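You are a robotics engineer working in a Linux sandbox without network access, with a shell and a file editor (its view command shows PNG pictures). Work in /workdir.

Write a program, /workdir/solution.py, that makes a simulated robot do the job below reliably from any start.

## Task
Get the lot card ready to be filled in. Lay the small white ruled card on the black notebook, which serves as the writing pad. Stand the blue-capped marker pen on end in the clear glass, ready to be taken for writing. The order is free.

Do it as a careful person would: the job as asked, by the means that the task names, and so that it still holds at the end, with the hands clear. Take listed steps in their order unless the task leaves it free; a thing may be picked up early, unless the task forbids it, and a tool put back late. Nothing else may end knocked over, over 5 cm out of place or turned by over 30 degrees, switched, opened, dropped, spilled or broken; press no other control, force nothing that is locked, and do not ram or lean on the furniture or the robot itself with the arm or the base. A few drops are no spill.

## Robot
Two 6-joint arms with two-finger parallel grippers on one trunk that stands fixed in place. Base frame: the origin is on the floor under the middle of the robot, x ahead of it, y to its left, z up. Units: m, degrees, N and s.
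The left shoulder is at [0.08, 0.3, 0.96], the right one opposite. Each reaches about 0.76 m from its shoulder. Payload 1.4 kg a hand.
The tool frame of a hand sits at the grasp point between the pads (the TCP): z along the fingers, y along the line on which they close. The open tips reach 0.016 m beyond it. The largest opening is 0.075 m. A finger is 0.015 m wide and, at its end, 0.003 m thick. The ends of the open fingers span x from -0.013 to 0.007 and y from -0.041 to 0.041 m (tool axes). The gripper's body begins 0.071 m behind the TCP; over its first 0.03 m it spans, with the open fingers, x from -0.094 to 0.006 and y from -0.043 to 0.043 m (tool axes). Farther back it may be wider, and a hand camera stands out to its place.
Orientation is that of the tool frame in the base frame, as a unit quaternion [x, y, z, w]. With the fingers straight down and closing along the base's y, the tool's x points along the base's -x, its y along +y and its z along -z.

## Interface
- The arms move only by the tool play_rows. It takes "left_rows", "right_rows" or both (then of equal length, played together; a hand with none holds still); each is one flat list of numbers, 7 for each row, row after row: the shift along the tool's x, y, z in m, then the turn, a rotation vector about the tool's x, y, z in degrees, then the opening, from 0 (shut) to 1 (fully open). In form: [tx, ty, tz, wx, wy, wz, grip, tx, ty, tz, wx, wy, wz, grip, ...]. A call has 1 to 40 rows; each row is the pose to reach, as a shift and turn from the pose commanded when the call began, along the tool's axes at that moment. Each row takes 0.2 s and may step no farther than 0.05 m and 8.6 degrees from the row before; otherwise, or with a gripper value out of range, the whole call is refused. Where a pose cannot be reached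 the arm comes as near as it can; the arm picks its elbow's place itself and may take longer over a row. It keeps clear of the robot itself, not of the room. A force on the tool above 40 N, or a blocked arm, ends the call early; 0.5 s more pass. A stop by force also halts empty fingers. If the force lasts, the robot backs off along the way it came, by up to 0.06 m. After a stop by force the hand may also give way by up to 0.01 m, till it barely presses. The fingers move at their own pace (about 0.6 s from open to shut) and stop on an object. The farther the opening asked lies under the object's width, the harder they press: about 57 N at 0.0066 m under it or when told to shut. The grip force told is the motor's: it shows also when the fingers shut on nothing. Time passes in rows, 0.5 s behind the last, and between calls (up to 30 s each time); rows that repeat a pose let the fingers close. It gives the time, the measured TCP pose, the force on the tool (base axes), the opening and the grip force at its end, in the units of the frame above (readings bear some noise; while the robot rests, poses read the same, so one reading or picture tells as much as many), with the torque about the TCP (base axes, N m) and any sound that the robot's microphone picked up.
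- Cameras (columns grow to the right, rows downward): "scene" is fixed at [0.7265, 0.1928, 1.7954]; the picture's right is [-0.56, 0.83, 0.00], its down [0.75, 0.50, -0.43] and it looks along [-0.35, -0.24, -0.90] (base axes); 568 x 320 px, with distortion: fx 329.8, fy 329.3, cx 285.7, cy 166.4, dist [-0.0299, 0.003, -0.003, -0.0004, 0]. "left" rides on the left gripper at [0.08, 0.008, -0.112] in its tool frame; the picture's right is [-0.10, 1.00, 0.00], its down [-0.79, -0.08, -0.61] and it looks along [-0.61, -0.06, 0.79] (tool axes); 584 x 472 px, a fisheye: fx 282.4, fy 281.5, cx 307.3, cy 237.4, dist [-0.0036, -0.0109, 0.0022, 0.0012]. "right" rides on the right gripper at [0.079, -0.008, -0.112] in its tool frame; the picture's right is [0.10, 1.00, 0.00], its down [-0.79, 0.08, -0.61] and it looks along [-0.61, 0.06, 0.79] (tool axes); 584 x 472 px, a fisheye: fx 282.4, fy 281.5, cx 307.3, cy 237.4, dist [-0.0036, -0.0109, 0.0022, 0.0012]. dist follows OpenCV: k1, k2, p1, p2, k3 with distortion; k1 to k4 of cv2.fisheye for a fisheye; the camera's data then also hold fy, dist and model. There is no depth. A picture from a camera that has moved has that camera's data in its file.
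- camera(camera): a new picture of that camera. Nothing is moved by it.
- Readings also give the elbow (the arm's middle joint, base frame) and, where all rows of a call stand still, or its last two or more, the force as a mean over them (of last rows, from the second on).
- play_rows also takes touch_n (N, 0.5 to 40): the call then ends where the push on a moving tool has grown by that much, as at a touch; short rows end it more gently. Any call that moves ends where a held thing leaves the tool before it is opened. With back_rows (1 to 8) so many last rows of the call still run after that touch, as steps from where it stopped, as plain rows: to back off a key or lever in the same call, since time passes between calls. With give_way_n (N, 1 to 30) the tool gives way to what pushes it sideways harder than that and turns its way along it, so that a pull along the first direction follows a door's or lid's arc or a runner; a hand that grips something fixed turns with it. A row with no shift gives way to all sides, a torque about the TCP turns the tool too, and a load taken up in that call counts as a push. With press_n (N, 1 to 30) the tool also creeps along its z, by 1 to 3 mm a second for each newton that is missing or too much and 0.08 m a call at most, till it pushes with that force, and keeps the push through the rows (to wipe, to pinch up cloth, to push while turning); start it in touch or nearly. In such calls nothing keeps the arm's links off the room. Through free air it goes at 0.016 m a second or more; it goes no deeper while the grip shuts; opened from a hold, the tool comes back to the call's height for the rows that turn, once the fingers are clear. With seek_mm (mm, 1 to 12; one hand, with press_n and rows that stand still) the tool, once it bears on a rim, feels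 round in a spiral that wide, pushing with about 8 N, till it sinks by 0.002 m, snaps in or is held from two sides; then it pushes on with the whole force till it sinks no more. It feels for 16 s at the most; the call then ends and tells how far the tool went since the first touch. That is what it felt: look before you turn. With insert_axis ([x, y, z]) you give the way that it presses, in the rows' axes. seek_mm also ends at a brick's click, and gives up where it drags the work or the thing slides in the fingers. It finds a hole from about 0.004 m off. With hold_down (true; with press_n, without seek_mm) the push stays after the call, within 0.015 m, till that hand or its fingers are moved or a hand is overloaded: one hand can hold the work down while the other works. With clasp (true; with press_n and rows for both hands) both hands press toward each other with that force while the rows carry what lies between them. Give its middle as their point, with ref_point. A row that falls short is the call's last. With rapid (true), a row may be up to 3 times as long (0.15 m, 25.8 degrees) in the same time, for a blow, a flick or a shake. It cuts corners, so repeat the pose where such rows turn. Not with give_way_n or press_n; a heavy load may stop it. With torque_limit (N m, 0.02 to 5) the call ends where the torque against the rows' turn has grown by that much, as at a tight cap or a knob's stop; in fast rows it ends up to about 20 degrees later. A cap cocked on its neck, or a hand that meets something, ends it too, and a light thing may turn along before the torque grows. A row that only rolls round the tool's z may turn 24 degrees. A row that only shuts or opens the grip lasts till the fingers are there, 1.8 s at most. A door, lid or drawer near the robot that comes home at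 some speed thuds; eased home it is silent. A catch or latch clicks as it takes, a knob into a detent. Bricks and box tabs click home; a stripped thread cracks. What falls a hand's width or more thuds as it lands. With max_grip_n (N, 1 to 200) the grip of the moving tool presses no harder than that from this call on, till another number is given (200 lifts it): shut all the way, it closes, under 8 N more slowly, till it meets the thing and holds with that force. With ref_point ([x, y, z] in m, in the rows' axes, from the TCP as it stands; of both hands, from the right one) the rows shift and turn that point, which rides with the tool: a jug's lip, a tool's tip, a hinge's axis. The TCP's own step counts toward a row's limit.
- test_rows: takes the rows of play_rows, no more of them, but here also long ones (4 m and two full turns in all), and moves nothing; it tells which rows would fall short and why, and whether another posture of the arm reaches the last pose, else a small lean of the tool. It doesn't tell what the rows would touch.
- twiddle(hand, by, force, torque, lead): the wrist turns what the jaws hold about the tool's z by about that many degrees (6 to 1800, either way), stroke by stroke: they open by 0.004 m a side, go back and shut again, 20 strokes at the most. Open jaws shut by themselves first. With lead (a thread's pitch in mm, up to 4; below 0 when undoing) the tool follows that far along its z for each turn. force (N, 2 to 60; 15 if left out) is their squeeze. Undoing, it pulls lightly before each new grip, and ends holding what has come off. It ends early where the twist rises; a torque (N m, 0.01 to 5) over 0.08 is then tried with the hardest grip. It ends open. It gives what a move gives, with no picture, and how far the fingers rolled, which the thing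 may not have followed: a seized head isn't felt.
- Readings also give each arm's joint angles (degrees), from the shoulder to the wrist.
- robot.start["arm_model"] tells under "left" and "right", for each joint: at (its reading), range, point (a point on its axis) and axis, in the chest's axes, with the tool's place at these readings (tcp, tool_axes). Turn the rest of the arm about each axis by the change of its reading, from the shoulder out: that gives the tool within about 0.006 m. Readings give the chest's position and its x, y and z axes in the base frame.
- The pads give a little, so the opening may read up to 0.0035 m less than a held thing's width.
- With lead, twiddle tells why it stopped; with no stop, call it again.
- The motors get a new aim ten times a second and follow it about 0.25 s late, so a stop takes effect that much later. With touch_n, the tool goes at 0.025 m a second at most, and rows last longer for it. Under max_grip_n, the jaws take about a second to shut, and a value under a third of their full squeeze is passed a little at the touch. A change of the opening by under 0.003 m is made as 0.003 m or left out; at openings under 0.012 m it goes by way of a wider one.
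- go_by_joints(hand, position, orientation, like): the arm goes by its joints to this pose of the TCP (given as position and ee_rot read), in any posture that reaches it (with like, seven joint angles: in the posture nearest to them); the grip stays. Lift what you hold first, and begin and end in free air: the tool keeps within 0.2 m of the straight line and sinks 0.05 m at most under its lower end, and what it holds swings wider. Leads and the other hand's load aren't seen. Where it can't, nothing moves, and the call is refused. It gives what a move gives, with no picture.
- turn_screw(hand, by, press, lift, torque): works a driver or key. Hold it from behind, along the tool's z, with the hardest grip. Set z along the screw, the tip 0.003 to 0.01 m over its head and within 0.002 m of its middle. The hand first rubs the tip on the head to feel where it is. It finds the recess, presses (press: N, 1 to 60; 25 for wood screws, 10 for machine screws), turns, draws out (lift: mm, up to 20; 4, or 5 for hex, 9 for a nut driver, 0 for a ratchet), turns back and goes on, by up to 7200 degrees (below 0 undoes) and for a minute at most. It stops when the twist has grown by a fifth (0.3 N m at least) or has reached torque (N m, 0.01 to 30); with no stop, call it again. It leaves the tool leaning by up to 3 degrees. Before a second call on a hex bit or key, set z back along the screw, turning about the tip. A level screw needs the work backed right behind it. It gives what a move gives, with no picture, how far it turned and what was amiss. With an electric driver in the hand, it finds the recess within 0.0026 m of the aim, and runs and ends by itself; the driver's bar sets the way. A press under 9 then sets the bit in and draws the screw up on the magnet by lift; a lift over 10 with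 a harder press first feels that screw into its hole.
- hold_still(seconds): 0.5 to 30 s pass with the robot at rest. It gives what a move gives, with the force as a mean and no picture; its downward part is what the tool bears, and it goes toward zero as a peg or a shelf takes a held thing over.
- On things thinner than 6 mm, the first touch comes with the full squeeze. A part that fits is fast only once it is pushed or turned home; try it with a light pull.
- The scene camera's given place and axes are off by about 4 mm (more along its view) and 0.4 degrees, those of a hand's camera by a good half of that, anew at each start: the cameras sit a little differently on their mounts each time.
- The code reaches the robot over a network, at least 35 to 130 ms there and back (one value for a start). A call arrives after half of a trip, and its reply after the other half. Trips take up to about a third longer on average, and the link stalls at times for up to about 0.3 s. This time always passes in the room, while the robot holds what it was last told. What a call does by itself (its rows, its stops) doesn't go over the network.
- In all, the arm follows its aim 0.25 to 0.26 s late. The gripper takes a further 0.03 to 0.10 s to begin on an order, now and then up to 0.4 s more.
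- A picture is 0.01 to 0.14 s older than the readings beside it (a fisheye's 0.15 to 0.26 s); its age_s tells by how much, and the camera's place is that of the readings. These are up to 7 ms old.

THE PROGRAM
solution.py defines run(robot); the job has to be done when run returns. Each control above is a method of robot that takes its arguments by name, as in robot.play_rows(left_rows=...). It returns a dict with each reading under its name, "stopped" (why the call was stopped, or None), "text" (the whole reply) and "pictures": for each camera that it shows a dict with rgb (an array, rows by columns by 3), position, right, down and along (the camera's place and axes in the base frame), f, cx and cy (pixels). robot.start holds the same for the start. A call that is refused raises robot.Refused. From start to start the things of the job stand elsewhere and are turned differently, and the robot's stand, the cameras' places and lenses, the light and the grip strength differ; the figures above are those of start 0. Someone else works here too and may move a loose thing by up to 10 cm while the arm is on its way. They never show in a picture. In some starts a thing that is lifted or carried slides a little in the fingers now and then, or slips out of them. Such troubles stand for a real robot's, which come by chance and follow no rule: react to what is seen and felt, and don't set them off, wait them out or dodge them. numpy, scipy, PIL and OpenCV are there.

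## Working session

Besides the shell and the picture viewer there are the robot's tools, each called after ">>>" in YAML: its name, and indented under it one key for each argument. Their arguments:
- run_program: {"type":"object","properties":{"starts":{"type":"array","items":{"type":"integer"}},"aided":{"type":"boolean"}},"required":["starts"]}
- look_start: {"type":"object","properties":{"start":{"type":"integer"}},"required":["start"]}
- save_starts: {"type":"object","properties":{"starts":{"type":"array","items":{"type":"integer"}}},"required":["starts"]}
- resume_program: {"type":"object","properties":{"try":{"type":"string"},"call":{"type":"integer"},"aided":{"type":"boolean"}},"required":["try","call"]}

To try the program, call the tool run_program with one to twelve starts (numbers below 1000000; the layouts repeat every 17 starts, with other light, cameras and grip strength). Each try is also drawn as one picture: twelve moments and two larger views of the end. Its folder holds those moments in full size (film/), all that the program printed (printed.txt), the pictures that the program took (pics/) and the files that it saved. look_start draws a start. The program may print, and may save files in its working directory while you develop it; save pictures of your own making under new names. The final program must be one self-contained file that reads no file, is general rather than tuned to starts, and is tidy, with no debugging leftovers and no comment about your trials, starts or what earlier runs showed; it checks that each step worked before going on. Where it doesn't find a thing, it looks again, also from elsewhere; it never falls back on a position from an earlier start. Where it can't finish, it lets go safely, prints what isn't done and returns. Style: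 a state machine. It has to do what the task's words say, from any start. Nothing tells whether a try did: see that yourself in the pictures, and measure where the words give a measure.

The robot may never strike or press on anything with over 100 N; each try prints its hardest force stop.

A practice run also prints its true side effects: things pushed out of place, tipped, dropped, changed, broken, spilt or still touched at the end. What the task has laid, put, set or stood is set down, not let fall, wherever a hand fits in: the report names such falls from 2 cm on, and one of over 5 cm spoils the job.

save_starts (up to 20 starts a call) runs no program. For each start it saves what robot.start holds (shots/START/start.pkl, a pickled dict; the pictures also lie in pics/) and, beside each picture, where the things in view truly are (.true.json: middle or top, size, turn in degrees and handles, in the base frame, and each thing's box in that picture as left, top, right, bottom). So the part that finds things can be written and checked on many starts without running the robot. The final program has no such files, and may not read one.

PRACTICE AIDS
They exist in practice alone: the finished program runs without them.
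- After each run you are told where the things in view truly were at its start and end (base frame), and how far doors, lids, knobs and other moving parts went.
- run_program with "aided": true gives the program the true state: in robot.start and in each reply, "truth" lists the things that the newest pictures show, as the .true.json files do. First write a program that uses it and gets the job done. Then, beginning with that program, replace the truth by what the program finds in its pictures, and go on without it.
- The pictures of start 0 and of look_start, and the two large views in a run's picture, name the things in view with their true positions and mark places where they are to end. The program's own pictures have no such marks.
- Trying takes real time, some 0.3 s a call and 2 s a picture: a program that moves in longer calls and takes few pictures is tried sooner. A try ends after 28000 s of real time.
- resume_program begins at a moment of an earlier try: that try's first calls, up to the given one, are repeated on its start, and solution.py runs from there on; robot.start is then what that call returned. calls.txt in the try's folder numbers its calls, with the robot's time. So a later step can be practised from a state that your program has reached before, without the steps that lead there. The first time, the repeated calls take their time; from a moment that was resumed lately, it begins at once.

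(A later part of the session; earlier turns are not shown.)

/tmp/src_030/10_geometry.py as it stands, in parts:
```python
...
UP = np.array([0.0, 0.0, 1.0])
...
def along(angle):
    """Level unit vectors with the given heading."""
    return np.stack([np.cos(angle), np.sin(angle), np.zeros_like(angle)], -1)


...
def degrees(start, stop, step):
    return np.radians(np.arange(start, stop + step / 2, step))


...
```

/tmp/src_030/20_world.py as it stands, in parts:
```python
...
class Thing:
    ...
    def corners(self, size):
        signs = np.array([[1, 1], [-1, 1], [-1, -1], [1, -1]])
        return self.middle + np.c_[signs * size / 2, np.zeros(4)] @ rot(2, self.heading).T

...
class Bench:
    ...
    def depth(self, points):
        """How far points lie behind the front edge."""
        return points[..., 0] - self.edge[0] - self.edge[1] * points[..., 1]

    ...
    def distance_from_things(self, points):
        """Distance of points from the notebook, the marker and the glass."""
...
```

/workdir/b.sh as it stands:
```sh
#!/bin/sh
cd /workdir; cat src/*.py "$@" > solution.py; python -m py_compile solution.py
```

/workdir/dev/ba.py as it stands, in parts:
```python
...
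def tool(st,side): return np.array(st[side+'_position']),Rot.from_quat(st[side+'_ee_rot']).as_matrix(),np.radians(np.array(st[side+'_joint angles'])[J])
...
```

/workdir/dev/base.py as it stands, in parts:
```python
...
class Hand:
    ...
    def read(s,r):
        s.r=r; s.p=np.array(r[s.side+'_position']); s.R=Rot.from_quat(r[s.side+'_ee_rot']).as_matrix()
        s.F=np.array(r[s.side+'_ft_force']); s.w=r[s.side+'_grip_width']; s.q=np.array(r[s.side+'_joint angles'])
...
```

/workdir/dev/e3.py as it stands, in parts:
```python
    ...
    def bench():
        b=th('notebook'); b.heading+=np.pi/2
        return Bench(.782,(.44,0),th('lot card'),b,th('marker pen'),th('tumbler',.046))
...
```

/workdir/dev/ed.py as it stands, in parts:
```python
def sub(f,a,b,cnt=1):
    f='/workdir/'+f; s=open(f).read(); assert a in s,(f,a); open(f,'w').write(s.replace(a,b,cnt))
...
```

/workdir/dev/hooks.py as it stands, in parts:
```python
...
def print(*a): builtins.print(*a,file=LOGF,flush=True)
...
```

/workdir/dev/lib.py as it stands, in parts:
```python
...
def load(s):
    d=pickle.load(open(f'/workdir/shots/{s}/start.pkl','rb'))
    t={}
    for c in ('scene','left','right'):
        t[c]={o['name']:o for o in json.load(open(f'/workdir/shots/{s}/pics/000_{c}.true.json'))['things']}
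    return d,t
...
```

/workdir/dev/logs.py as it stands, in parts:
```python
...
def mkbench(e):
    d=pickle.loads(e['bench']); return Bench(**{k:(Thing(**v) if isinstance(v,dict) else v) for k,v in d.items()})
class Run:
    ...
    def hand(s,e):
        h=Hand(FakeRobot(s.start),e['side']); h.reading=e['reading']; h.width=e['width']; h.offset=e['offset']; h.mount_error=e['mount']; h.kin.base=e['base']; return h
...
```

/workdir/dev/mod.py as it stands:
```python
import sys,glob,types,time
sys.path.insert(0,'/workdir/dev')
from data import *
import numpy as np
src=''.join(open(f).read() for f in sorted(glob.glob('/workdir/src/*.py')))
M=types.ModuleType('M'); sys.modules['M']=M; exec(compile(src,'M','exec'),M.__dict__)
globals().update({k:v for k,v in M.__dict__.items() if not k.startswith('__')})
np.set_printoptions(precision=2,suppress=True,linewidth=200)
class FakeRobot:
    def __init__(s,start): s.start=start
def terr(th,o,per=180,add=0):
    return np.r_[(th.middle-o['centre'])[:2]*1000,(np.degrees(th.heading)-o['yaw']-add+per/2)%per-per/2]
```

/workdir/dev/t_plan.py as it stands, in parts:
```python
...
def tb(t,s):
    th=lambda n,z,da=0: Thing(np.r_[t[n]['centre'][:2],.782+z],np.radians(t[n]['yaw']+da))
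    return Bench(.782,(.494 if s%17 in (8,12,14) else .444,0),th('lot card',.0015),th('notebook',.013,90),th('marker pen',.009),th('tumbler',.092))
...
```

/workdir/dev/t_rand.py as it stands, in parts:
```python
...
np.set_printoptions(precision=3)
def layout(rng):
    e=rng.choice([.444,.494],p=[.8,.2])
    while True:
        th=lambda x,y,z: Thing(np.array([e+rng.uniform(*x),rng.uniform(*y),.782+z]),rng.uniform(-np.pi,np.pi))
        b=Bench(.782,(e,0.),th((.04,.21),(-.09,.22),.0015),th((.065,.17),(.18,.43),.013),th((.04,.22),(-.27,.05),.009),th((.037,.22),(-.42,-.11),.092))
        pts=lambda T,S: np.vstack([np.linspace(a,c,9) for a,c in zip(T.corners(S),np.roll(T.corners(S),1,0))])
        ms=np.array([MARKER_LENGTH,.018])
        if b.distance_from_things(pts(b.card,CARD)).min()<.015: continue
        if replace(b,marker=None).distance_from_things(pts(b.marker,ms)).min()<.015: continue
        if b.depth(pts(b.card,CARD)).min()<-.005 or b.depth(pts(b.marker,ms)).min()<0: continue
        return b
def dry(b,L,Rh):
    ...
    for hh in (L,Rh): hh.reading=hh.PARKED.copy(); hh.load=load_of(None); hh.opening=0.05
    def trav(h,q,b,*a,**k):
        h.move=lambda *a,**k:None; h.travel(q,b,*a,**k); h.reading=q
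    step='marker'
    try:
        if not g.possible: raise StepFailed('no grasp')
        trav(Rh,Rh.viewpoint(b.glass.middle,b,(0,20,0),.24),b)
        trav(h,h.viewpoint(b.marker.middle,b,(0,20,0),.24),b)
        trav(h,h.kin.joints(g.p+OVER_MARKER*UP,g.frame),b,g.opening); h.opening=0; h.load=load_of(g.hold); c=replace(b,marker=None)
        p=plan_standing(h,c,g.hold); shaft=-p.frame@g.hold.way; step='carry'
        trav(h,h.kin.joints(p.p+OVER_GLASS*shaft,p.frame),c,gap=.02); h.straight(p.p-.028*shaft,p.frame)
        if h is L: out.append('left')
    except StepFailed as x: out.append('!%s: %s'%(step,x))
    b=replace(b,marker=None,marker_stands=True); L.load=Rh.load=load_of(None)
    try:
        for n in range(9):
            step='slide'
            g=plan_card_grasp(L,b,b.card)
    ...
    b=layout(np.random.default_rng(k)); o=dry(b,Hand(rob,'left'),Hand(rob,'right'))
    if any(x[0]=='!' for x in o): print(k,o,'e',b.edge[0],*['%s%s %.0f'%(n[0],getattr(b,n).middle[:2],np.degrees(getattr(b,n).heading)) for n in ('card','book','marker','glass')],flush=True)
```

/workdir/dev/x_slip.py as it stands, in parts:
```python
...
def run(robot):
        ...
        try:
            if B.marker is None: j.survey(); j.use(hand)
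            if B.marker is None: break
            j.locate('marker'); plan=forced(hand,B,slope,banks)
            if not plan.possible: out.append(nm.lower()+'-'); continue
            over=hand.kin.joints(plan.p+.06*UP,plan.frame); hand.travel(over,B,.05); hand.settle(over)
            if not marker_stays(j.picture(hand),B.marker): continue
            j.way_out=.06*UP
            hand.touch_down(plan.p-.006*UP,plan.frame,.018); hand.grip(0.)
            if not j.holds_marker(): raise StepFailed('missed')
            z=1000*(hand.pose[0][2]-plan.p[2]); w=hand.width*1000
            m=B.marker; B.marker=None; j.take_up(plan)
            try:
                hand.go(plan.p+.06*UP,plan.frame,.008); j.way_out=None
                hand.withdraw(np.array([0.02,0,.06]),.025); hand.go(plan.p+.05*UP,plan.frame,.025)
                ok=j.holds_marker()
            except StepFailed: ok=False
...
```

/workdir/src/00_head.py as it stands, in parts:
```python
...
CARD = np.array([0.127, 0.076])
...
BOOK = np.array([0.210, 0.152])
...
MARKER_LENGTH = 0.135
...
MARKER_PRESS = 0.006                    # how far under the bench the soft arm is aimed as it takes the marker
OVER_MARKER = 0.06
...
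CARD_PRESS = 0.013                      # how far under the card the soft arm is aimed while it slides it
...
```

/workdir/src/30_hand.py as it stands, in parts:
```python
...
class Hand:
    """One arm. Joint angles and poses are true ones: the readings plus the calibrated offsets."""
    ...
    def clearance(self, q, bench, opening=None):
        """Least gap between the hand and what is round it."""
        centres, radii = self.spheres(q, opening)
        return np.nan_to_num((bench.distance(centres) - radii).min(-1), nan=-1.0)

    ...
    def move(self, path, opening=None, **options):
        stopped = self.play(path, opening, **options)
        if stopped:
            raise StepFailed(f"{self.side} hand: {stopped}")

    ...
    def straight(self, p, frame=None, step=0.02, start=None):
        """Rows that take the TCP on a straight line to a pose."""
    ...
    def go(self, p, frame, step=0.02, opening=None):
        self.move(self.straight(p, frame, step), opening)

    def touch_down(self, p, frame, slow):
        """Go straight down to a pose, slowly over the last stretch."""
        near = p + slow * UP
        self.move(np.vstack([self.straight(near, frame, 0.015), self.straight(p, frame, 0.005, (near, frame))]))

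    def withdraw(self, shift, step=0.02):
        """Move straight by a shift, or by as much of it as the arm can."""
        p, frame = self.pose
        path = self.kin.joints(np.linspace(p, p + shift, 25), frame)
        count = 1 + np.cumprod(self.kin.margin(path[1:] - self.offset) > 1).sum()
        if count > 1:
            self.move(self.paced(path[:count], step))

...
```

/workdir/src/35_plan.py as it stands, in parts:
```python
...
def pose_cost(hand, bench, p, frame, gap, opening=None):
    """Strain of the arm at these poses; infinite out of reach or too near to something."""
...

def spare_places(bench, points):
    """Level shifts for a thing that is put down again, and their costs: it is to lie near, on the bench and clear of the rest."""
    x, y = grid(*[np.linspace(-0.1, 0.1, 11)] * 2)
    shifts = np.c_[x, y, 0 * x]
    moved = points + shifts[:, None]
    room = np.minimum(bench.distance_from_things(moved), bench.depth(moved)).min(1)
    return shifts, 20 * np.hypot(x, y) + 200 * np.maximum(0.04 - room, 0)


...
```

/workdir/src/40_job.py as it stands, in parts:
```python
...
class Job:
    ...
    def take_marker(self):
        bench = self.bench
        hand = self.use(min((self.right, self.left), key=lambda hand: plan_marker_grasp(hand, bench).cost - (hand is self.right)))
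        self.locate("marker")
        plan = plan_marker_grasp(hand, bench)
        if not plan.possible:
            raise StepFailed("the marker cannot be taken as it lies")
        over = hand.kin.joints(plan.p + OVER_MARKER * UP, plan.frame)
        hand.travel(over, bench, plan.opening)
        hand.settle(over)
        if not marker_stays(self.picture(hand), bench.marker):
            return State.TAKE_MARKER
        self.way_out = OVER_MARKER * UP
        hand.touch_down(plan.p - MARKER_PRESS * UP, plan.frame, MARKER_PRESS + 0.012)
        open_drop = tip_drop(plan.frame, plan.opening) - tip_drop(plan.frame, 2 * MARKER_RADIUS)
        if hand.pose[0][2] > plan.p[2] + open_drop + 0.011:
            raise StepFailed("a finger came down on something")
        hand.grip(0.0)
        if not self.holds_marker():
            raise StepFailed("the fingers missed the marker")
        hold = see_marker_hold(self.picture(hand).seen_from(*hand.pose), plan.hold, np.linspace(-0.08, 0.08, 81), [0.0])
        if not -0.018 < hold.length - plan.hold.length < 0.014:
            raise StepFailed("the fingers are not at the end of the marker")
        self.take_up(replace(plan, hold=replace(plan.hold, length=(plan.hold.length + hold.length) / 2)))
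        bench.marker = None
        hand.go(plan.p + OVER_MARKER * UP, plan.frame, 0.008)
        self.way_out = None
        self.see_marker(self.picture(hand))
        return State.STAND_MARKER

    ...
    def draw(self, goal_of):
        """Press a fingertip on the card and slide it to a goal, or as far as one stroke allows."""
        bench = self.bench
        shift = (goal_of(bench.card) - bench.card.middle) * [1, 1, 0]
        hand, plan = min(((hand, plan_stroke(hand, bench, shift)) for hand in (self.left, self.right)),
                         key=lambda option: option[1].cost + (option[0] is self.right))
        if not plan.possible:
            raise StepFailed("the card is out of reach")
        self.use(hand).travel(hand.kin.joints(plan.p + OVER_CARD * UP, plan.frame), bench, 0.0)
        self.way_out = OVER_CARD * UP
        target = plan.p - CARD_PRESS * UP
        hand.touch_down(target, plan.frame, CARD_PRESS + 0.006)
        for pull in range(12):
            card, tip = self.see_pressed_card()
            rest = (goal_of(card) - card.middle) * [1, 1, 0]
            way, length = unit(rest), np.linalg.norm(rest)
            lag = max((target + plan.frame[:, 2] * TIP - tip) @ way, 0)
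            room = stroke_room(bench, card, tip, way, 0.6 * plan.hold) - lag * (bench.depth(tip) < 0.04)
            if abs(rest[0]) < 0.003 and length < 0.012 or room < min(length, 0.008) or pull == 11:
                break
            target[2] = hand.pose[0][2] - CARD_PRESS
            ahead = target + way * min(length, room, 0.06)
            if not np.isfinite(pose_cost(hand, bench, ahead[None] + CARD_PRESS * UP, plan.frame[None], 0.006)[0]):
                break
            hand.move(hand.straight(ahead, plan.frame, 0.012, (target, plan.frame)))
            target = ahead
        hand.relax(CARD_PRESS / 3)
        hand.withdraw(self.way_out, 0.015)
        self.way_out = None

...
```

```bash
cd /workdir/dev; cat > t_fall.py <<'EOF'
from logs import *
import re
np.set_printoptions(precision=0,suppress=True)
for d in sorted(glob.glob('/workdir/runs/0[23]*')):
    if not os.path.exists(d+'/log.pkl'): continue
    L=open(d+'/log.txt').read()
    if 'left the tool' not in L: continue
    start,log=pickle.load(open(d+'/log.pkl','rb'))
    for m in re.finditer(r'(?m)^(\w+): .*row (\d+).*left the tool.*\nRECOVER t=\d+ call (\d+)',L):
        n=int(m[3]); a=[e for e in log if e['n']<=n and e['state']=='TAKE_MARKER' and e['width']>.03][-1]; b=[e for e in log if e['n']>n][0]
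        A,B=(np.array(e['T']['marker pen']['centre'])*1000 for e in (a,b)); edge=mkbench(a).edge[0]*1000
        print(os.path.basename(d),m[1][:5],m[2],'depth %.0f -> %.0f'%(A[0]-edge,B[0]-edge),'dy %.0f'%(B[1]-A[1]),'yaw',a['T']['marker pen']['yaw'])
EOF
python t_fall.py
```

```text
022_start24 STAND 10 depth 62 -> 88 dy -127 yaw -31.0
022_start24 TAKE_ 6 depth 88 -> 82 dy 0 yaw 48.0
024_start2 STAND 12 depth 159 -> 124 dy -45 yaw -40.0
025_start14 TAKE_ 11 depth 50 -> 49 dy 18 yaw 93.0
025_start14 TAKE_ 11 depth 49 -> 51 dy 10 yaw 94.0
025_start31 TAKE_ 10 depth 41 -> 40 dy 4 yaw 93.0
028_start43 TAKE_ 8 depth 132 -> 126 dy -5 yaw 125.0
028_start44 TAKE_ 11 depth 39 -> 31 dy 9 yaw 148.0
028_start44 STAND 5 depth 31 -> 15 dy -47 yaw 151.0
028_start48 TAKE_ 7 depth 39 -> 37 dy 2 yaw 93.0
028_start48 TAKE_ 9 depth 37 -> 32 dy 2 yaw 94.0
028_start48 TAKE_ 7 depth 32 -> 32 dy 0 yaw 96.0
029_start48 TAKE_ 6 depth 39 -> 39 dy -1 yaw 93.0
029_start51 TAKE_ 11 depth 65 -> 78 dy 3 yaw -109.0
029_start53 TAKE_ 8 depth 116 -> 111 dy 2 yaw -39.0
029_start56 TAKE_ 10 depth 58 -> 51 dy -5 yaw -173.0
030_start68 TAKE_ 9 depth 76 -> 91 dy 0 yaw -109.0
031_start11 TAKE_ 7 depth 141 -> 136 dy 29 yaw -15.0
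032_start77 TAKE_ 11 depth 134 -> 125 dy 1 yaw 125.0
033_start2 TAKE_ 10 depth 112 -> 101 dy 3 yaw -39.0
033_start6 TAKE_ 10 depth 132 -> 122 dy -2 yaw 142.0
033_start6 STAND 5 depth 124 -> 107 dy -15 yaw 142.0
033_start6 TAKE_ 10 depth 107 -> 99 dy 0 yaw 151.0
033_start7 TAKE_ 9 depth 119 -> 111 dy -1 yaw -32.0
033_start7 TAKE_ 6 depth 112 -> 109 dy 2 yaw -31.0
034_start85 STAND 5 depth 77 -> 148 dy 15 yaw -109.0
034_start85 STAND 14 depth 148 -> 84 dy -29 yaw -107.0
034_start88 STAND 5 depth 162 -> 183 dy -21 yaw -78.0
034_start91 STAND 5 depth 62 -> 53 dy 23 yaw 159.0
034_start91 TAKE_ 10 depth 53 -> 61 dy 54 yaw 167.0
034_start91 TAKE_ 6 depth 61 -> 47 dy -42 yaw 163.0
```

```bash
cd /workdir && PYTHONPATH=dev python - <<'EOF'
from ed import *
f='src/30_hand.py'
s=open(f).read()
a=s.index('    def touch_down('); b=s.index('    def withdraw(')
s=s[:a]+'''    def go_via(self, via, p, frame, first_step, last_step):
        """Go straight to one point and on to the next, each leg at its own pace."""
        self.move(np.vstack([self.straight(via, frame, first_step), self.straight(p, frame, last_step, (via, frame))]))

'''+s[b:]
open(f,'w').write(s)
f='src/40_job.py'
sub(f,'hand.touch_down(plan.p - MARKER_PRESS * UP, plan.frame, MARKER_PRESS + 0.012)','hand.go_via(plan.p + 0.012 * UP, plan.p - MARKER_PRESS * UP, plan.frame, 0.015, 0.005)',1)
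sub(f,'hand.touch_down(target, plan.frame, CARD_PRESS + 0.006)','hand.go_via(plan.p + 0.006 * UP, target, plan.frame, 0.015, 0.005)',1)
sub(f,'''        hand.go(plan.p + OVER_MARKER * UP, plan.frame, 0.008)
''','''        hand.go_via(plan.p + 0.02 * UP, plan_marker_lift(hand, bench, plan), plan.frame, 0.008, 0.01)
''',1)
sub('src/35_plan.py','''def spare_places(bench, points):''','''def plan_marker_lift(hand, bench, grasp):
    """The place to which the marker is lifted: well in from the edge, as far as there is room."""
    places = grasp.p + OVER_MARKER * UP + np.outer(np.linspace(0, 0.07, 8), along(0.0))
    free = np.minimum.accumulate(np.isfinite(pose_cost(hand, bench, places, grasp.frame, 0.02, 0.0)))
    needed = bench.depth(places + grasp.frame @ hand.load[:, :3].mean(0)) < 0.11
    return places[max((free & needed).sum() - 1, 0)]


def spare_places(bench, points):''',1)
sub('dev/x_slip.py','hand.touch_down(plan.p-.006*UP,plan.frame,.018)','hand.go_via(plan.p+.012*UP,plan.p-.006*UP,plan.frame,.015,.005)',1)
sub('dev/t_rand.py',"c=replace(b,marker=None)\n","c=replace(b,marker=None); w=plan_marker_lift(h,c,g); h.reading=h.straight(w,g.frame,.01,(g.p+.02*UP,g.frame))[-1]; LIFT.append((w[0]-g.p[0],b.depth(b.marker.middle),h.clearance(h.straight(w,g.frame,.01,(g.p+.02*UP,g.frame)),c,0.).min()))\n",1)
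sub('dev/t_rand.py',"def layout(rng):","LIFT=[]\ndef layout(rng):",1)
open('dev/t_rand.py','a').write("  A=np.array(LIFT); print(len(A),'lift shift by depth',[A[(A[:,1]>lo)&(A[:,1]<lo+.02),0].mean().round(3) for lo in (.04,.06,.08,.1)],'min clr',np.sort(A[:,2])[:5])\n")
EOF
./b.sh; cd dev; (python t_rand.py 0 100 > /tmp/a.txt &  python t_rand.py 100 200 > /tmp/b.txt; wait); cat /tmp/a.txt /tmp/b.txt
```

```text
10 ['!marker: no grasp'] e 0.494 c[0.662 0.166] 156 b[0.574 0.366] -130 m[ 0.697 -0.198] 127 g[ 0.587 -0.119] 6
64 ['!marker: no grasp'] e 0.494 c[0.613 0.143] 125 b[0.6   0.425] -154 m[ 0.678 -0.228] -173 g[ 0.701 -0.315] -90
98 lift shift by depth [np.float64(0.026), np.float64(0.022), np.float64(0.013), np.float64(0.0)] min clr [0.012 0.012 0.013 0.015 0.016]
179 ['!marker: no grasp'] e 0.494 c[0.569 0.124] 30 b[0.585 0.356] -177 m[ 0.698 -0.241] 168 g[ 0.692 -0.167] 169
191 ['!marker: no grasp'] e 0.494 c[ 0.669 -0.059] -36 b[0.621 0.352] -75 m[ 0.672 -0.229] 24 g[ 0.635 -0.177] 38
98 lift shift by depth [np.float64(0.02), np.float64(0.025), np.float64(0.013), np.float64(0.0)] min clr [0.009 0.01  0.011 0.012 0.012]
```

```bash
cd /workdir/dev; cat t_plan.py | head -20; grep -h 'moved .*tcp dist' ../runs/0[123]*/log.txt | python -c "
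import sys,re,numpy as np
from collections import defaultdict
D=defaultdict(list)
for l in sys.stdin:
    m=re.match(r'\s*\[moved (.*) t=.*?\] \[(.*?)\] to \[(.*?)\]',l); d=np.array(m[2].split(),float); t=np.array(m[3].split(),float)
    if 45<np.hypot(*d[:2])<110 and abs(d[2])<2: D[m[1]].append(np.r_[d[:2],t[:2]].astype(int).tolist())
for k,v in D.items(): print(k,len(v),v[:40])
"
```

```text
from mod import *
def tb(t,s):
    th=lambda n,z,da=0: Thing(np.r_[t[n]['centre'][:2],.782+z],np.radians(t[n]['yaw']+da))
    return Bench(.782,(.494 if s%17 in (8,12,14) else .444,0),th('lot card',.0015),th('notebook',.013,90),th('marker pen',.009),th('tumbler',.092))
def pose_s(h,p,R): return str(np.degrees(h.kin.joints(p,R)).round().astype(int))
if __name__=='__main__':
  for s in range(17):
    d,t=load(s); t={**t['left'],**t['right'],**t['scene']}; b=tb(t,s); rob=FakeRobot(d)
    h=Hand(rob,'right'); t0=time.time(); g=plan_marker_grasp(h,b)
    if not g.possible: print(s,'none',end=' ')
    else:
        p=plan_standing(h,replace(b,marker=None),g.hold)
        print(s,'%.1f %.1f'%(g.cost,p.cost),'cap' if g.hold.by_cap else 'butt','ang %.0f'%np.degrees(np.arctan2(*g.hold.way[[0,2]])),'bank %.0f'%np.degrees(np.arcsin(g.frame[2,1])),pose_s(h,p.p,p.frame),'lean %.0f'%np.degrees(np.arccos(-(p.frame@g.hold.way)[2]*.99999)),'%.1fs'%(time.time()-t0),end=' | ')
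    h=Hand(rob,'left'); b.marker=None; b.marker_stands=True; t0=time.time(); stop,last=plan_route(h,b); g=plan_card_grasp(h,b,Thing(stop,b.card.heading))
    path=plan_laying(h,b,g.hold,b.book)
    print('card',b.card.middle[:2],'->',stop[:2],last,'%.1f'%g.cost,'dip %.0f'%np.degrees(np.arcsin(-g.frame[2,2])),'hd %.0f'%np.degrees(heading_of(g.frame[:,2])),pose_s(h,g.p,g.frame),'slide',[('%.1f'%x.cost,x.hold) for x in [plan_stroke(H,b,stop-b.card.middle) for H in (h,Hand(rob,'right'))]],'lay',path and '%.0f'%np.degrees(heading_of(path[1][0][:,2])),'%.1fs'%(time.time()-t0))
marker pen 27 [[23, -97, 582, -297], [-9, -101, 518, -246], [-39, -37, 555, -166], [-53, 34, 510, -48], [42, -46, 528, -150], [-53, -61, 526, -60], [12, -96, 554, -228], [53, -52, 606, -256], [-31, -75, 604, -267], [9, -78, 510, -188], [26, -62, 620, -191], [-22, -93, 557, -92], [0, 51, 639, -166], [-46, 45, 483, -86], [-26, -70, 496, -264], [-22, -46, 505, -191], [21, -45, 727, -251], [17, -87, 544, -232], [-3, -85, 560, -167], [47, -61, 641, -190], [-59, 16, 520, 17], [82, 43, 624, -89], [-84, 18, 551, -174], [6, 73, 567, -41], [-15, 75, 620, -117], [-2, -58, 507, -111], [21, -81, 563, -213]]
tumbler 15 [[23, -47, 513, -342], [-27, 43, 570, -332], [30, -45, 511, -315], [-14, 94, 572, -213], [30, 50, 653, -160], [58, 48, 618, -317], [12, 51, 635, -159], [32, 60, 655, -150], [61, -20, 576, -405], [11, 56, 597, -251], [43, 36, 602, -346], [-23, -52, 536, -434], [18, -63, 508, -358], [84, 21, 588, -295], [-73, 0, 529, -264]]
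notebook 2 [[26, 90, 574, 371], [-5, -58, 549, 217]]
lot card 3 [[-42, -67, 582, -110], [-63, -35, 509, -44], [7, -71, 490, -32]]
```

```bash
cd /workdir/dev; cat > t_dist.py <<'EOF'
from t_rand import *
from copy import deepcopy
from multiprocessing import Pool
pts=lambda T,S: np.vstack([np.linspace(a,c,9) for a,c in zip(T.corners(S),np.roll(T.corners(S),1,0))])
ms=np.array([MARKER_LENGTH,.018])
def valid(b):
    return (b.distance_from_things(pts(b.card,CARD)).min()>.008 and replace(b,marker=None).distance_from_things(pts(b.marker,ms)).min()>.008
      and b.depth(pts(b.card,CARD)).min()>-.005 and b.depth(pts(b.marker,ms)).min()>0 and b.depth(b.glass.middle)>.035 and b.depth(pts(b.book,BOOK)).min()>-.05)
def one(a):
    s,name,n=a; d,t=load(s); t={**t['left'],**t['right'],**t['scene']}; b0=tb(t,s); rob=FakeRobot(d); rng=np.random.default_rng(s); res=[]
    for k in range(n):
        for _ in range(200):
            b=deepcopy(b0); getattr(b,name).middle+=along(rng.uniform(-np.pi,np.pi))*rng.uniform(.05,.1)
            if valid(b): break
        else: continue
        o=[x for x in dry(deepcopy(b),Hand(rob,'left'),Hand(rob,'right')) if x[0]=='!']
        res.append((s,name,o,b))
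    return res
if __name__=='__main__':
    R=sum(Pool(2).map(one,[(s,name,int(sys.argv[1])) for s in range(17) for name in sys.argv[2:]]),[])
    bad=[r for r in R if r[2]]; print(len(R),len(bad))
    for s,name,o,b in bad: print(s,name,o,'e',b.edge[0],*['%s%s %.0f'%(n[0],getattr(b,n).middle[:2],np.degrees(getattr(b,n).heading)) for n in ('card','book','marker','glass')])
EOF
time python t_dist.py 10 marker glass card book
```

```text
560 1
12 glass ['!marker: no grasp'] e 0.494 c[ 0.624 -0.043] -52 b[0.634 0.215] 194 m[ 0.639 -0.217] -167 g[ 0.613 -0.282] -14
real	4m56.555s
user	9m32.145s
sys	0m13.252s
```

```bash
cd /workdir && ./b.sh dev/hooks.py
```

```text
(no output)
```

>>> run_program:
  starts: [95,96,97,98,99,100,101,102,103,104,105,106]
  aided: true

```text
start 95: the program ran to its end; ended at 162 s after 89 calls; force stops 0; side effects: none; picture: runs/036_start95/film.png
truly, at the start (base frame, m): lot card middle [0.622, 0.073, 0.783], turned 179.0 degrees; notebook middle [0.52, 0.27, 0.788], turned -1.0 degrees; marker pen middle [0.486, -0.104, 0.791], turned 148.0 degrees; tumbler middle [0.623, -0.33, 0.828], turned -153.0 degrees; paper offcut middle [0.763, 0.318, 0.787], turned -89.0 degrees; paper offcut middle [0.752, 0.373, 0.785], turned -90.0 degrees; paper offcut middle [0.773, 0.38, 0.787], turned -90.0 degrees; long paper trimming middle [0.786, 0.36, 0.792], its own corners [[0.718, 0.416, 0.79], [0.75, 0.37, 0.796], [0.86, 0.31, 0.785], [0.729, 0.425, 0.789]], 100% lying open; paper offcut middle [0.796, 0.295, 0.785], turned -86.0 degrees; paper offcut middle [0.77, 0.416, 0.809], turned -99.0 degrees; paper offcut middle [0.801, 0.337, 0.787], turned -90.0 degrees; paper offcut middle [0.784, 0.374, 0.789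], turned -89.0 degrees; paper offcut middle [0.766, 0.429, 0.784], turned -90.0 degrees; large carrier bag middle [0.575, -0.657, 0.782], its own corners [[0.455, -0.5, 0.782], [0.455, -0.82, 0.782], [0.695, -0.82, 0.782], [0.695, -0.5, 0.784]], 100% lying open
truly, at the end (base frame, m): lot card middle [0.517, 0.267, 0.796], turned 178.0 degrees; notebook middle [0.52, 0.27, 0.788], turned -1.0 degrees; marker pen middle [0.617, -0.325, 0.861], turned -21.0 degrees; tumbler middle [0.623, -0.33, 0.828], turned -153.0 degrees; large carrier bag middle [0.575, -0.657, 0.782], its own corners [[0.455, -0.5, 0.782], [0.455, -0.82, 0.782], [0.695, -0.82, 0.782], [0.695, -0.5, 0.784]], 100% lying open; kitchen scale middle [0.58, 0.84, 0.791], turned -90.0 degrees
truly, parts that move: kitchen scale tare button slides from 0 (shut) to 2 (open) mm: -0 at the start, -0 to -0 on the way, -0 at the end

start 96: the program ran to its end; ended at 183 s after 103 calls; force stops 0; side effects: none; picture: runs/036_start96/film.png
truly, at the start (base frame, m): lot card middle [0.595, 0.131, 0.783], turned -137.0 degrees; notebook middle [0.534, 0.393, 0.788], turned 104.0 degrees; marker pen middle [0.579, 0.001, 0.791], turned -15.0 degrees; tumbler middle [0.504, -0.316, 0.828], turned 48.0 degrees; paper offcut middle [0.763, 0.318, 0.787], turned -89.0 degrees; paper offcut middle [0.752, 0.373, 0.785], turned -90.0 degrees; paper offcut middle [0.773, 0.38, 0.787], turned -90.0 degrees; long paper trimming middle [0.786, 0.36, 0.792], its own corners [[0.718, 0.416, 0.79], [0.75, 0.37, 0.796], [0.86, 0.31, 0.785], [0.729, 0.425, 0.789]], 100% lying open; paper offcut middle [0.796, 0.295, 0.785], turned -86.0 degrees; paper offcut middle [0.77, 0.416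, 0.809], turned -99.0 degrees; paper offcut middle [0.801, 0.337, 0.787], turned -90.0 degrees; large carrier bag middle [0.575, -0.657, 0.782], its own corners [[0.455, -0.5, 0.782], [0.455, -0.82, 0.782], [0.695, -0.82, 0.782], [0.695, -0.5, 0.784]], 100% lying open; paper offcut middle [0.784, 0.374, 0.789], turned -89.0 degrees; paper offcut middle [0.766, 0.429, 0.784], turned -90.0 degrees
truly, at the end (base frame, m): lot card middle [0.533, 0.396, 0.796], turned -165.0 degrees; notebook middle [0.534, 0.393, 0.788], turned 104.0 degrees; marker pen middle [0.503, -0.313, 0.861], turned -65.0 degrees; tumbler middle [0.504, -0.316, 0.828], turned 48.0 degrees; large carrier bag middle [0.575, -0.657, 0.782], its own corners [[0.455, -0.5, 0.782], [0.455, -0.82, 0.782], [0.695, -0.82, 0.782], [0.695, -0.5, 0.784]], 100% lying open
truly, parts that move: kitchen scale tare button slides from 0 (shut) to 2 (open) mm: -0 at the start, -0 to -0 on the way, -0 at the end

start 97: the program ran to its end; ended at 171 s after 90 calls; force stops 0; side effects: none; picture: runs/036_start97/film.png
truly, at the start (base frame, m): lot card middle [0.624, -0.043, 0.783], turned -52.0 degrees; notebook middle [0.634, 0.215, 0.788], turned 104.0 degrees; marker pen middle [0.639, -0.217, 0.791], turned -167.0 degrees; tumbler middle [0.687, -0.338, 0.828], turned -14.0 degrees; paper offcut middle [0.802, 0.323, 0.785], turned -90.0 degrees; paper offcut middle [0.813, 0.268, 0.787], turned -89.0 degrees; paper offcut middle [0.823, 0.33, 0.787], turned -90.0 degrees; paper offcut middle [0.82, 0.366, 0.809], turned -99.0 degrees; paper offcut middle [0.816, 0.379, 0.784], turned -90.0 degrees; long paper trimming middle [0.836, 0.31, 0.792], its own corners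 [[0.768, 0.366, 0.79], [0.8, 0.32, 0.796], [0.91, 0.26, 0.785], [0.779, 0.375, 0.789]], 100% lying open
truly, at the end (base frame, m): lot card middle [0.628, 0.225, 0.796], turned -22.0 degrees; notebook middle [0.633, 0.214, 0.788], turned 104.0 degrees; marker pen middle [0.676, -0.337, 0.854], turned 165.0 degrees; tumbler middle [0.687, -0.338, 0.828], turned -14.0 degrees; large carrier bag middle [0.625, -0.707, 0.782], its own corners [[0.505, -0.55, 0.782], [0.505, -0.87, 0.782], [0.745, -0.87, 0.782], [0.745, -0.55, 0.784]], 100% lying open; kitchen scale middle [0.63, 0.79, 0.791], turned -90.0 degrees
truly, parts that move: kitchen scale tare button slides from 0 (shut) to 2 (open) mm: -0 at the start, -0 to -0 on the way, -0 at the end

start 98: the program ran to its end; ended at 212 s after 119 calls; force stops 0; side effects: none; picture: runs/036_start98/film.png
truly, at the start (base frame, m): lot card middle [0.534, 0.05, 0.783], turned -37.0 degrees; notebook middle [0.522, 0.384, 0.788], turned -87.0 degrees; marker pen middle [0.509, -0.053, 0.791], turned -18.0 degrees; tumbler middle [0.586, -0.307, 0.828], turned -11.0 degrees; paper offcut middle [0.763, 0.318, 0.787], turned -89.0 degrees; paper offcut middle [0.752, 0.373, 0.785], turned -90.0 degrees; paper offcut middle [0.773, 0.38, 0.787], turned -90.0 degrees; long paper trimming middle [0.786, 0.36, 0.792], its own corners [[0.718, 0.416, 0.79], [0.75, 0.37, 0.796], [0.86, 0.31, 0.785], [0.729, 0.425, 0.789]], 100% lying open; paper offcut middle [0.77, 0.416, 0.809], turned -99.0 degrees; large carrier bag middle [0.575, -0.657, 0.782], its own corners [[0.455, -0.5, 0.782], [0.455, -0.82, 0.782], [0.695, -0.82, 0.782], [0.695, -0.5, 0.784]], 100% lying open; paper offcut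 middle [0.796, 0.295, 0.785], turned -86.0 degrees; paper offcut middle [0.801, 0.337, 0.787], turned -90.0 degrees; paper offcut middle [0.784, 0.374, 0.789], turned -89.0 degrees; paper offcut middle [0.766, 0.429, 0.784], turned -90.0 degrees
truly, at the end (base frame, m): lot card middle [0.525, 0.382, 0.796], turned -3.0 degrees; notebook middle [0.521, 0.383, 0.788], turned -87.0 degrees; marker pen middle [0.583, -0.308, 0.861], turned 35.0 degrees; tumbler middle [0.586, -0.307, 0.828], turned -11.0 degrees; large carrier bag middle [0.575, -0.657, 0.782], its own corners [[0.455, -0.5, 0.782], [0.455, -0.82, 0.782], [0.695, -0.82, 0.782], [0.695, -0.5, 0.784]], 100% lying open
truly, parts that move: kitchen scale tare button slides from 0 (shut) to 2 (open) mm: -0 at the start, -0 to -0 on the way, -0 at the end
1x    >> 71.4 stopped in row 11 (right hand): the held thing left the too; 1x TAKE_MARKER: right hand: stopped in row 11 (right hand): the held thin

start 99: the program ran to its end; ended at 157 s after 85 calls; force stops 0; side effects: none; picture: runs/036_start99/film.png
truly, at the start (base frame, m): lot card middle [0.595, 0.105, 0.783], turned -132.0 degrees; notebook middle [0.612, 0.33, 0.788], turned 161.0 degrees; marker pen middle [0.542, -0.132, 0.791], turned 93.0 degrees; tumbler middle [0.623, -0.21, 0.828], turned 126.0 degrees; paper offcut middle [0.802, 0.373, 0.785], turned -90.0 degrees; paper offcut middle [0.813, 0.318, 0.787], turned -89.0 degrees; large carrier bag middle [0.625, -0.657, 0.782], its own corners [[0.505, -0.5, 0.782], [0.505, -0.82, 0.782], [0.745, -0.82, 0.782], [0.745, -0.5, 0.784]], 100% lying open; paper offcut middle [0.823, 0.38, 0.787], turned -90.0 degrees
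truly, at the end (base frame, m): lot card middle [0.609, 0.328, 0.796], turned -107.0 degrees; notebook middle [0.611, 0.33, 0.788], turned 161.0 degrees; marker pen middle [0.619, -0.212, 0.861], turned -42.0 degrees; tumbler middle [0.623, -0.21, 0.828], turned 126.0 degrees; large carrier bag middle [0.625, -0.657, 0.782], its own corners [[0.505, -0.5, 0.782], [0.505, -0.82, 0.782], [0.745, -0.82, 0.782], [0.745, -0.5, 0.784]], 100% lying open
truly, parts that move: kitchen scale tare button slides from 0 (shut) to 2 (open) mm: -0 at the start, -0 to -0 on the way, -0 at the end

start 100: the program ran to its end; ended at 162 s after 88 calls; force stops 0; side effects: none; picture: runs/036_start100/film.png
truly, at the start (base frame, m): lot card middle [0.614, 0.179, 0.783], turned 4.0 degrees; notebook middle [0.514, 0.345, 0.788], turned 174.0 degrees; marker pen middle [0.512, -0.122, 0.791], turned 171.0 degrees; tumbler middle [0.596, -0.272, 0.828], turned 10.0 degrees; large carrier bag middle [0.575, -0.607, 0.782], its own corners [[0.455, -0.45, 0.782], [0.455, -0.77, 0.782], [0.695, -0.77, 0.782], [0.695, -0.45, 0.784]], 100% lying open; paper offcut middle [0.763, 0.368, 0.787], turned -89.0 degrees; paper offcut middle [0.752, 0.423, 0.785], turned -90.0 degrees; paper offcut middle [0.796, 0.345, 0.785], turned -86.0 degrees; paper offcut middle [0.773, 0.43, 0.787], turned -90.0 degrees; long paper trimming middle [0.786, 0.41, 0.792], its own corners [[0.718, 0.466, 0.79], [0.75, 0.42, 0.796], [0.86, 0.36, 0.785], [0.729, 0.475, 0.789]], 100% lying open; paper offcut middle [0.801, 0.387, 0.787], turned -90.0 degrees; paper offcut middle [0.784, 0.424, 0.789], turned -89.0 degrees; paper offcut middle [0.77, 0.466, 0.809], turned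 -99.0 degrees; paper offcut middle [0.766, 0.479, 0.784], turned -90.0 degrees
truly, at the end (base frame, m): lot card middle [0.516, 0.345, 0.796], turned -7.0 degrees; notebook middle [0.514, 0.345, 0.788], turned 174.0 degrees; marker pen middle [0.596, -0.277, 0.861], turned 72.0 degrees; tumbler middle [0.596, -0.272, 0.828], turned 10.0 degrees; large carrier bag middle [0.575, -0.607, 0.782], its own corners [[0.455, -0.45, 0.782], [0.455, -0.77, 0.782], [0.695, -0.77, 0.782], [0.695, -0.45, 0.784]], 100% lying open; kitchen scale tare button middle [0.494, 0.835, 0.801], slid to -0.0 (shut 0.0, open 0.002)
truly, parts that move: kitchen scale tare button slides from 0 (shut) to 2 (open) mm: -0 at the start, -0 to -0 on the way, -0 at the end

start 101: the program ran to its end; ended at 170 s after 95 calls; force stops 0; side effects: none; picture: runs/036_start101/film.png
truly, at the start (base frame, m): lot card middle [0.488, 0.077, 0.783], turned 82.0 degrees; notebook middle [0.57, 0.288, 0.788], turned -176.0 degrees; marker pen middle [0.519, -0.077, 0.791], turned -62.0 degrees; tumbler middle [0.597, -0.375, 0.828], turned 10.0 degrees; paper offcut middle [0.752, 0.323, 0.785], turned -90.0 degrees; paper offcut middle [0.763, 0.268, 0.787], turned -89.0 degrees; paper offcut middle [0.773, 0.33, 0.787], turned -90.0 degrees; paper offcut middle [0.77, 0.366, 0.809], turned -99.0 degrees; paper offcut middle [0.766, 0.379, 0.784], turned -90.0 degrees; long paper trimming middle [0.786, 0.31, 0.792], its own corners [[0.718, 0.366, 0.79], [0.75, 0.32, 0.796], [0.86, 0.26, 0.785], [0.729, 0.375, 0.789]], 100% lying open; paper offcut middle [0.784, 0.324, 0.789], turned -89.0 degrees; paper offcut middle [0.801, 0.287, 0.787], turned -90.0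 degrees; paper offcut middle [0.796, 0.245, 0.785], turned -86.0 degrees
truly, at the end (base frame, m): lot card middle [0.576, 0.289, 0.796], turned 100.0 degrees; notebook middle [0.569, 0.288, 0.788], turned -176.0 degrees; marker pen middle [0.629, -0.443, 0.861], turned -62.0 degrees; tumbler middle [0.629, -0.433, 0.828], turned 11.0 degrees; large carrier bag middle [0.575, -0.707, 0.782], its own corners [[0.455, -0.55, 0.782], [0.455, -0.87, 0.782], [0.695, -0.87, 0.782], [0.695, -0.55, 0.784]], 100% lying open; kitchen scale middle [0.58, 0.79, 0.791], turned -90.0 degrees
truly, parts that move: kitchen scale tare button slides from 0 (shut) to 2 (open) mm: -0 at the start, -0 to -0 on the way, -0 at the end

start 102: the program ran to its end; ended at 176 s after 103 calls; force stops 0; side effects: none; picture: runs/036_start102/film.png
truly, at the start (base frame, m): lot card middle [0.613, 0.03, 0.783], turned -113.0 degrees; notebook middle [0.554, 0.275, 0.788], turned -164.0 degrees; marker pen middle [0.516, -0.134, 0.791], turned -109.0 degrees; tumbler middle [0.481, -0.27, 0.828], turned 128.0 degrees; paper offcut middle [0.752, 0.273, 0.785], turned -90.0 degrees; paper offcut middle [0.763, 0.218, 0.787], turned -89.0 degrees; paper offcut middle [0.773, 0.28, 0.787], turned -90.0 degrees; paper offcut middle [0.77, 0.316, 0.809], turned -99.0 degrees; paper offcut middle [0.766, 0.329, 0.784], turned -90.0 degrees; long paper trimming middle [0.786, 0.26, 0.792], its own corners [[0.718, 0.316, 0.79], [0.75, 0.27, 0.796], [0.86, 0.21, 0.785], [0.729, 0.325, 0.789]], 100% lying open; paper offcut middle [0.784, 0.274, 0.789], turned -89.0 degrees; kitchen scale tare button middle [0.494, 0.685, 0.801], slid to -0.0 (shut 0.0,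 open 0.002); paper offcut middle [0.801, 0.237, 0.787], turned -90.0 degrees; paper offcut middle [0.796, 0.195, 0.785], turned -86.0 degrees
truly, at the end (base frame, m): lot card middle [0.553, 0.273, 0.796], turned -69.0 degrees; notebook middle [0.554, 0.275, 0.788], turned -164.0 degrees; marker pen middle [0.48, -0.268, 0.861], turned 122.0 degrees; tumbler middle [0.481, -0.27, 0.828], turned 128.0 degrees; kitchen scale middle [0.58, 0.74, 0.791], turned -90.0 degrees; large carrier bag middle [0.575, -0.757, 0.782], its own corners [[0.455, -0.6, 0.782], [0.455, -0.92, 0.782], [0.695, -0.92, 0.782], [0.695, -0.6, 0.784]], 100% lying open
truly, parts that move: kitchen scale tare button slides from 0 (shut) to 2 (open) mm: -0 at the start, -0 to -0 on the way, -0 at the end

start 103: the program ran to its end; ended at 156 s after 86 calls; force stops 0; side effects: none; picture: runs/036_start103/film.png
truly, at the start (base frame, m): lot card middle [0.483, 0.039, 0.783], turned -90.0 degrees; notebook middle [0.532, 0.235, 0.788], turned 63.0 degrees; marker pen middle [0.522, -0.194, 0.791], turned 140.0 degrees; tumbler middle [0.642, -0.141, 0.828], turned -91.0 degrees; paper offcut middle [0.763, 0.318, 0.787], turned -89.0 degrees; paper offcut middle [0.752, 0.373, 0.785], turned -90.0 degrees; paper offcut middle [0.773, 0.38, 0.787], turned -90.0 degrees; long paper trimming middle [0.786, 0.36, 0.792], its own corners [[0.718, 0.416, 0.79], [0.75, 0.37, 0.796], [0.86, 0.31, 0.785], [0.729, 0.425, 0.789]], 100% lying open; paper offcut middle [0.796, 0.295, 0.785], turned -86.0 degrees; paper offcut middle [0.77, 0.416, 0.809], turned -99.0 degrees; paper offcut middle [0.801, 0.337, 0.787], turned -90.0 degrees; paper offcut middle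 [0.784, 0.374, 0.789], turned -89.0 degrees; paper offcut middle [0.766, 0.429, 0.784], turned -90.0 degrees; large carrier bag middle [0.575, -0.657, 0.782], its own corners [[0.455, -0.5, 0.782], [0.455, -0.82, 0.782], [0.695, -0.82, 0.782], [0.695, -0.5, 0.784]], 100% lying open
truly, at the end (base frame, m): lot card middle [0.532, 0.238, 0.796], turned -37.0 degrees; notebook middle [0.532, 0.235, 0.788], turned 63.0 degrees; marker pen middle [0.639, -0.141, 0.861], turned 19.0 degrees; tumbler middle [0.642, -0.141, 0.828], turned -91.0 degrees; kitchen scale tare button middle [0.494, 0.785, 0.801], slid to -0.0 (shut 0.0, open 0.002); large carrier bag middle [0.575, -0.657, 0.782], its own corners [[0.455, -0.5, 0.782], [0.455, -0.82, 0.782], [0.695, -0.82, 0.782], [0.695, -0.5, 0.784]], 100% lying open; kitchen scale middle [0.58, 0.84, 0.791], turned -90.0 degrees
truly, parts that move: kitchen scale tare button slides from 0 (shut) to 2 (open) mm: -0 at the start, -0 to -0 on the way, -0 at the end

start 104: the program ran to its end; ended at 162 s after 88 calls; force stops 0; side effects: none; picture: runs/036_start104/film.png
truly, at the start (base frame, m): lot card middle [0.56, 0.13, 0.783], turned 168.0 degrees; notebook middle [0.552, 0.385, 0.788], turned -153.0 degrees; marker pen middle [0.559, -0.2, 0.791], turned -39.0 degrees; tumbler middle [0.56, -0.365, 0.828], turned -72.0 degrees; paper offcut middle [0.763, 0.318, 0.787], turned -89.0 degrees; paper offcut middle [0.752, 0.373, 0.785], turned -90.0 degrees; paper offcut middle [0.773, 0.38, 0.787], turned -90.0 degrees; long paper trimming middle [0.786, 0.36, 0.792], its own corners [[0.718, 0.416, 0.79], [0.75, 0.37, 0.796], [0.86, 0.31, 0.785], [0.729, 0.425, 0.789]],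 100% lying open; paper offcut middle [0.77, 0.416, 0.809], turned -99.0 degrees; paper offcut middle [0.796, 0.295, 0.785], turned -86.0 degrees; paper offcut middle [0.801, 0.337, 0.787], turned -90.0 degrees; paper offcut middle [0.784, 0.374, 0.789], turned -89.0 degrees; paper offcut middle [0.766, 0.429, 0.784], turned -90.0 degrees; large carrier bag middle [0.575, -0.657, 0.782], its own corners [[0.455, -0.5, 0.782], [0.455, -0.82, 0.782], [0.695, -0.82, 0.782], [0.695, -0.5, 0.784]], 100% lying open
truly, at the end (base frame, m): lot card middle [0.551, 0.388, 0.796], turned -150.0 degrees; notebook middle [0.551, 0.385, 0.788], turned -153.0 degrees; marker pen middle [0.487, -0.421, 0.861], turned 24.0 degrees; tumbler middle [0.491, -0.42, 0.828], turned -76.0 degrees; large carrier bag middle [0.575, -0.657, 0.782], its own corners [[0.455, -0.5, 0.782], [0.455, -0.82, 0.782], [0.695, -0.82, 0.782], [0.695, -0.5, 0.784]], 100% lying open
truly, parts that move: kitchen scale tare button slides from 0 (shut) to 2 (open) mm: -0 at the start, -0 to -0 on the way, -0 at the end

start 105: the program ran to its end; ended at 217 s after 124 calls; force stops 0; side effects: none; picture: runs/036_start105/film.png
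truly, at the start (base frame, m): lot card middle [0.588, 0.018, 0.783], turned 21.0 degrees; notebook middle [0.57, 0.29, 0.788], turned 174.0 degrees; marker pen middle [0.635, -0.192, 0.791], turned -78.0 degrees; tumbler middle [0.559, -0.382, 0.828], turned -100.0 degrees; paper offcut middle [0.763, 0.318, 0.787], turned -89.0 degrees; paper offcut middle [0.752, 0.373, 0.785], turned -90.0 degrees; paper offcut middle [0.773, 0.38, 0.787], turned -90.0 degrees; long paper trimming middle [0.786, 0.36, 0.792], its own corners [[0.718, 0.416, 0.79], [0.75, 0.37, 0.796], [0.86, 0.31, 0.785], [0.729, 0.425, 0.789]], 100% lying open; paper offcut middle [0.77, 0.416, 0.809], turned -99.0 degrees; paper offcut middle [0.796, 0.295, 0.785], turned -86.0 degrees; large carrier bag middle [0.575, -0.657, 0.782], its own corners [[0.455, -0.5, 0.782], [0.455, -0.82, 0.782], [0.695, -0.82, 0.782], [0.695, -0.5, 0.784]], 100% lying open; paper offcut middle [0.801, 0.337, 0.787], turned -90.0 degrees; paper offcut middle [0.784, 0.374, 0.789], turned -89.0 degrees; paper offcut middle [0.766, 0.429, 0.784], turned -90.0 degrees
truly, at the end (base frame, m): lot card middle [0.569, 0.295, 0.796], turned 72.0 degrees; notebook middle [0.57, 0.29, 0.788], turned 174.0 degrees; marker pen middle [0.624, -0.416, 0.861], turned 104.0 degrees; tumbler middle [0.619, -0.415, 0.828], turned -98.0 degrees; kitchen scale tare button middle [0.494, 0.785, 0.801], slid to -0.0 (shut 0.0, open 0.002); large carrier bag middle [0.575, -0.657, 0.782], its own corners [[0.455, -0.5, 0.782], [0.455, -0.82, 0.782], [0.695, -0.82, 0.782], [0.695, -0.5, 0.784]], 100% lying open; kitchen scale middle [0.58, 0.84, 0.791], turned -90.0 degrees
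truly, parts that move: kitchen scale tare button slides from 0 (shut) to 2 (open) mm: -0 at the start, -0 to -0 on the way, -0 at the end
1x    >> 70.0 stopped in row 10 (right hand): the held thing left the too; 1x TAKE_MARKER: right hand: stopped in row 10 (right hand): the held thin

start 106: the program ran to its end; ended at 178 s after 98 calls; force stops 0; side effects: none; picture: runs/036_start106/film.png
truly, at the start (base frame, m): lot card middle [0.573, 0.104, 0.783], turned 77.0 degrees; notebook middle [0.539, 0.405, 0.788], turned -171.0 degrees; marker pen middle [0.584, -0.124, 0.791], turned -97.0 degrees; tumbler middle [0.515, -0.385, 0.828], turned -62.0 degrees; paper offcut middle [0.763, 0.318, 0.787], turned -89.0 degrees; paper offcut middle [0.752, 0.373, 0.785], turned -90.0 degrees; paper offcut middle [0.773, 0.38, 0.787], turned -90.0 degrees; long paper trimming middle [0.786, 0.36, 0.792], its own corners [[0.718, 0.416, 0.79], [0.75, 0.37, 0.796], [0.86, 0.31, 0.785], [0.729, 0.425, 0.789]], 100% lying open; paper offcut middle [0.77, 0.416, 0.809], turned -99.0 degrees; paper offcut middle [0.796, 0.295, 0.785], turned -86.0 degrees; paper offcut middle [0.801, 0.337, 0.787], turned -90.0 degrees; paper offcut middle [0.784, 0.374, 0.789], turned -89.0 degrees; paper offcut middle [0.766, 0.429, 0.784], turned -90.0 degrees; large carrier bag middle [0.575, -0.657, 0.782], its own corners [[0.455, -0.5, 0.782], [0.455, -0.82, 0.782], [0.695, -0.82, 0.782], [0.695, -0.5, 0.784]], 100% lying open
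truly, at the end (base frame, m): lot card middle [0.547, 0.402, 0.796], turned 105.0 degrees; notebook middle [0.539, 0.405, 0.788], turned -171.0 degrees; marker pen middle [0.565, -0.41, 0.861], turned 76.0 degrees; tumbler middle [0.567, -0.408, 0.828], turned -60.0 degrees; kitchen scale tare button middle [0.494, 0.785, 0.801], slid to -0.0 (shut 0.0, open 0.002); large carrier bag middle [0.575, -0.657, 0.782], its own corners [[0.455, -0.5, 0.782], [0.455, -0.82, 0.782], [0.695, -0.82, 0.782], [0.695, -0.5, 0.784]], 100% lying open; kitchen scale middle [0.58, 0.84, 0.791], turned -90.0 degrees
truly, parts that move: kitchen scale tare button slides from 0 (shut) to 2 (open) mm: -0 at the start, -0 to -0 on the way, -0 at the end
```

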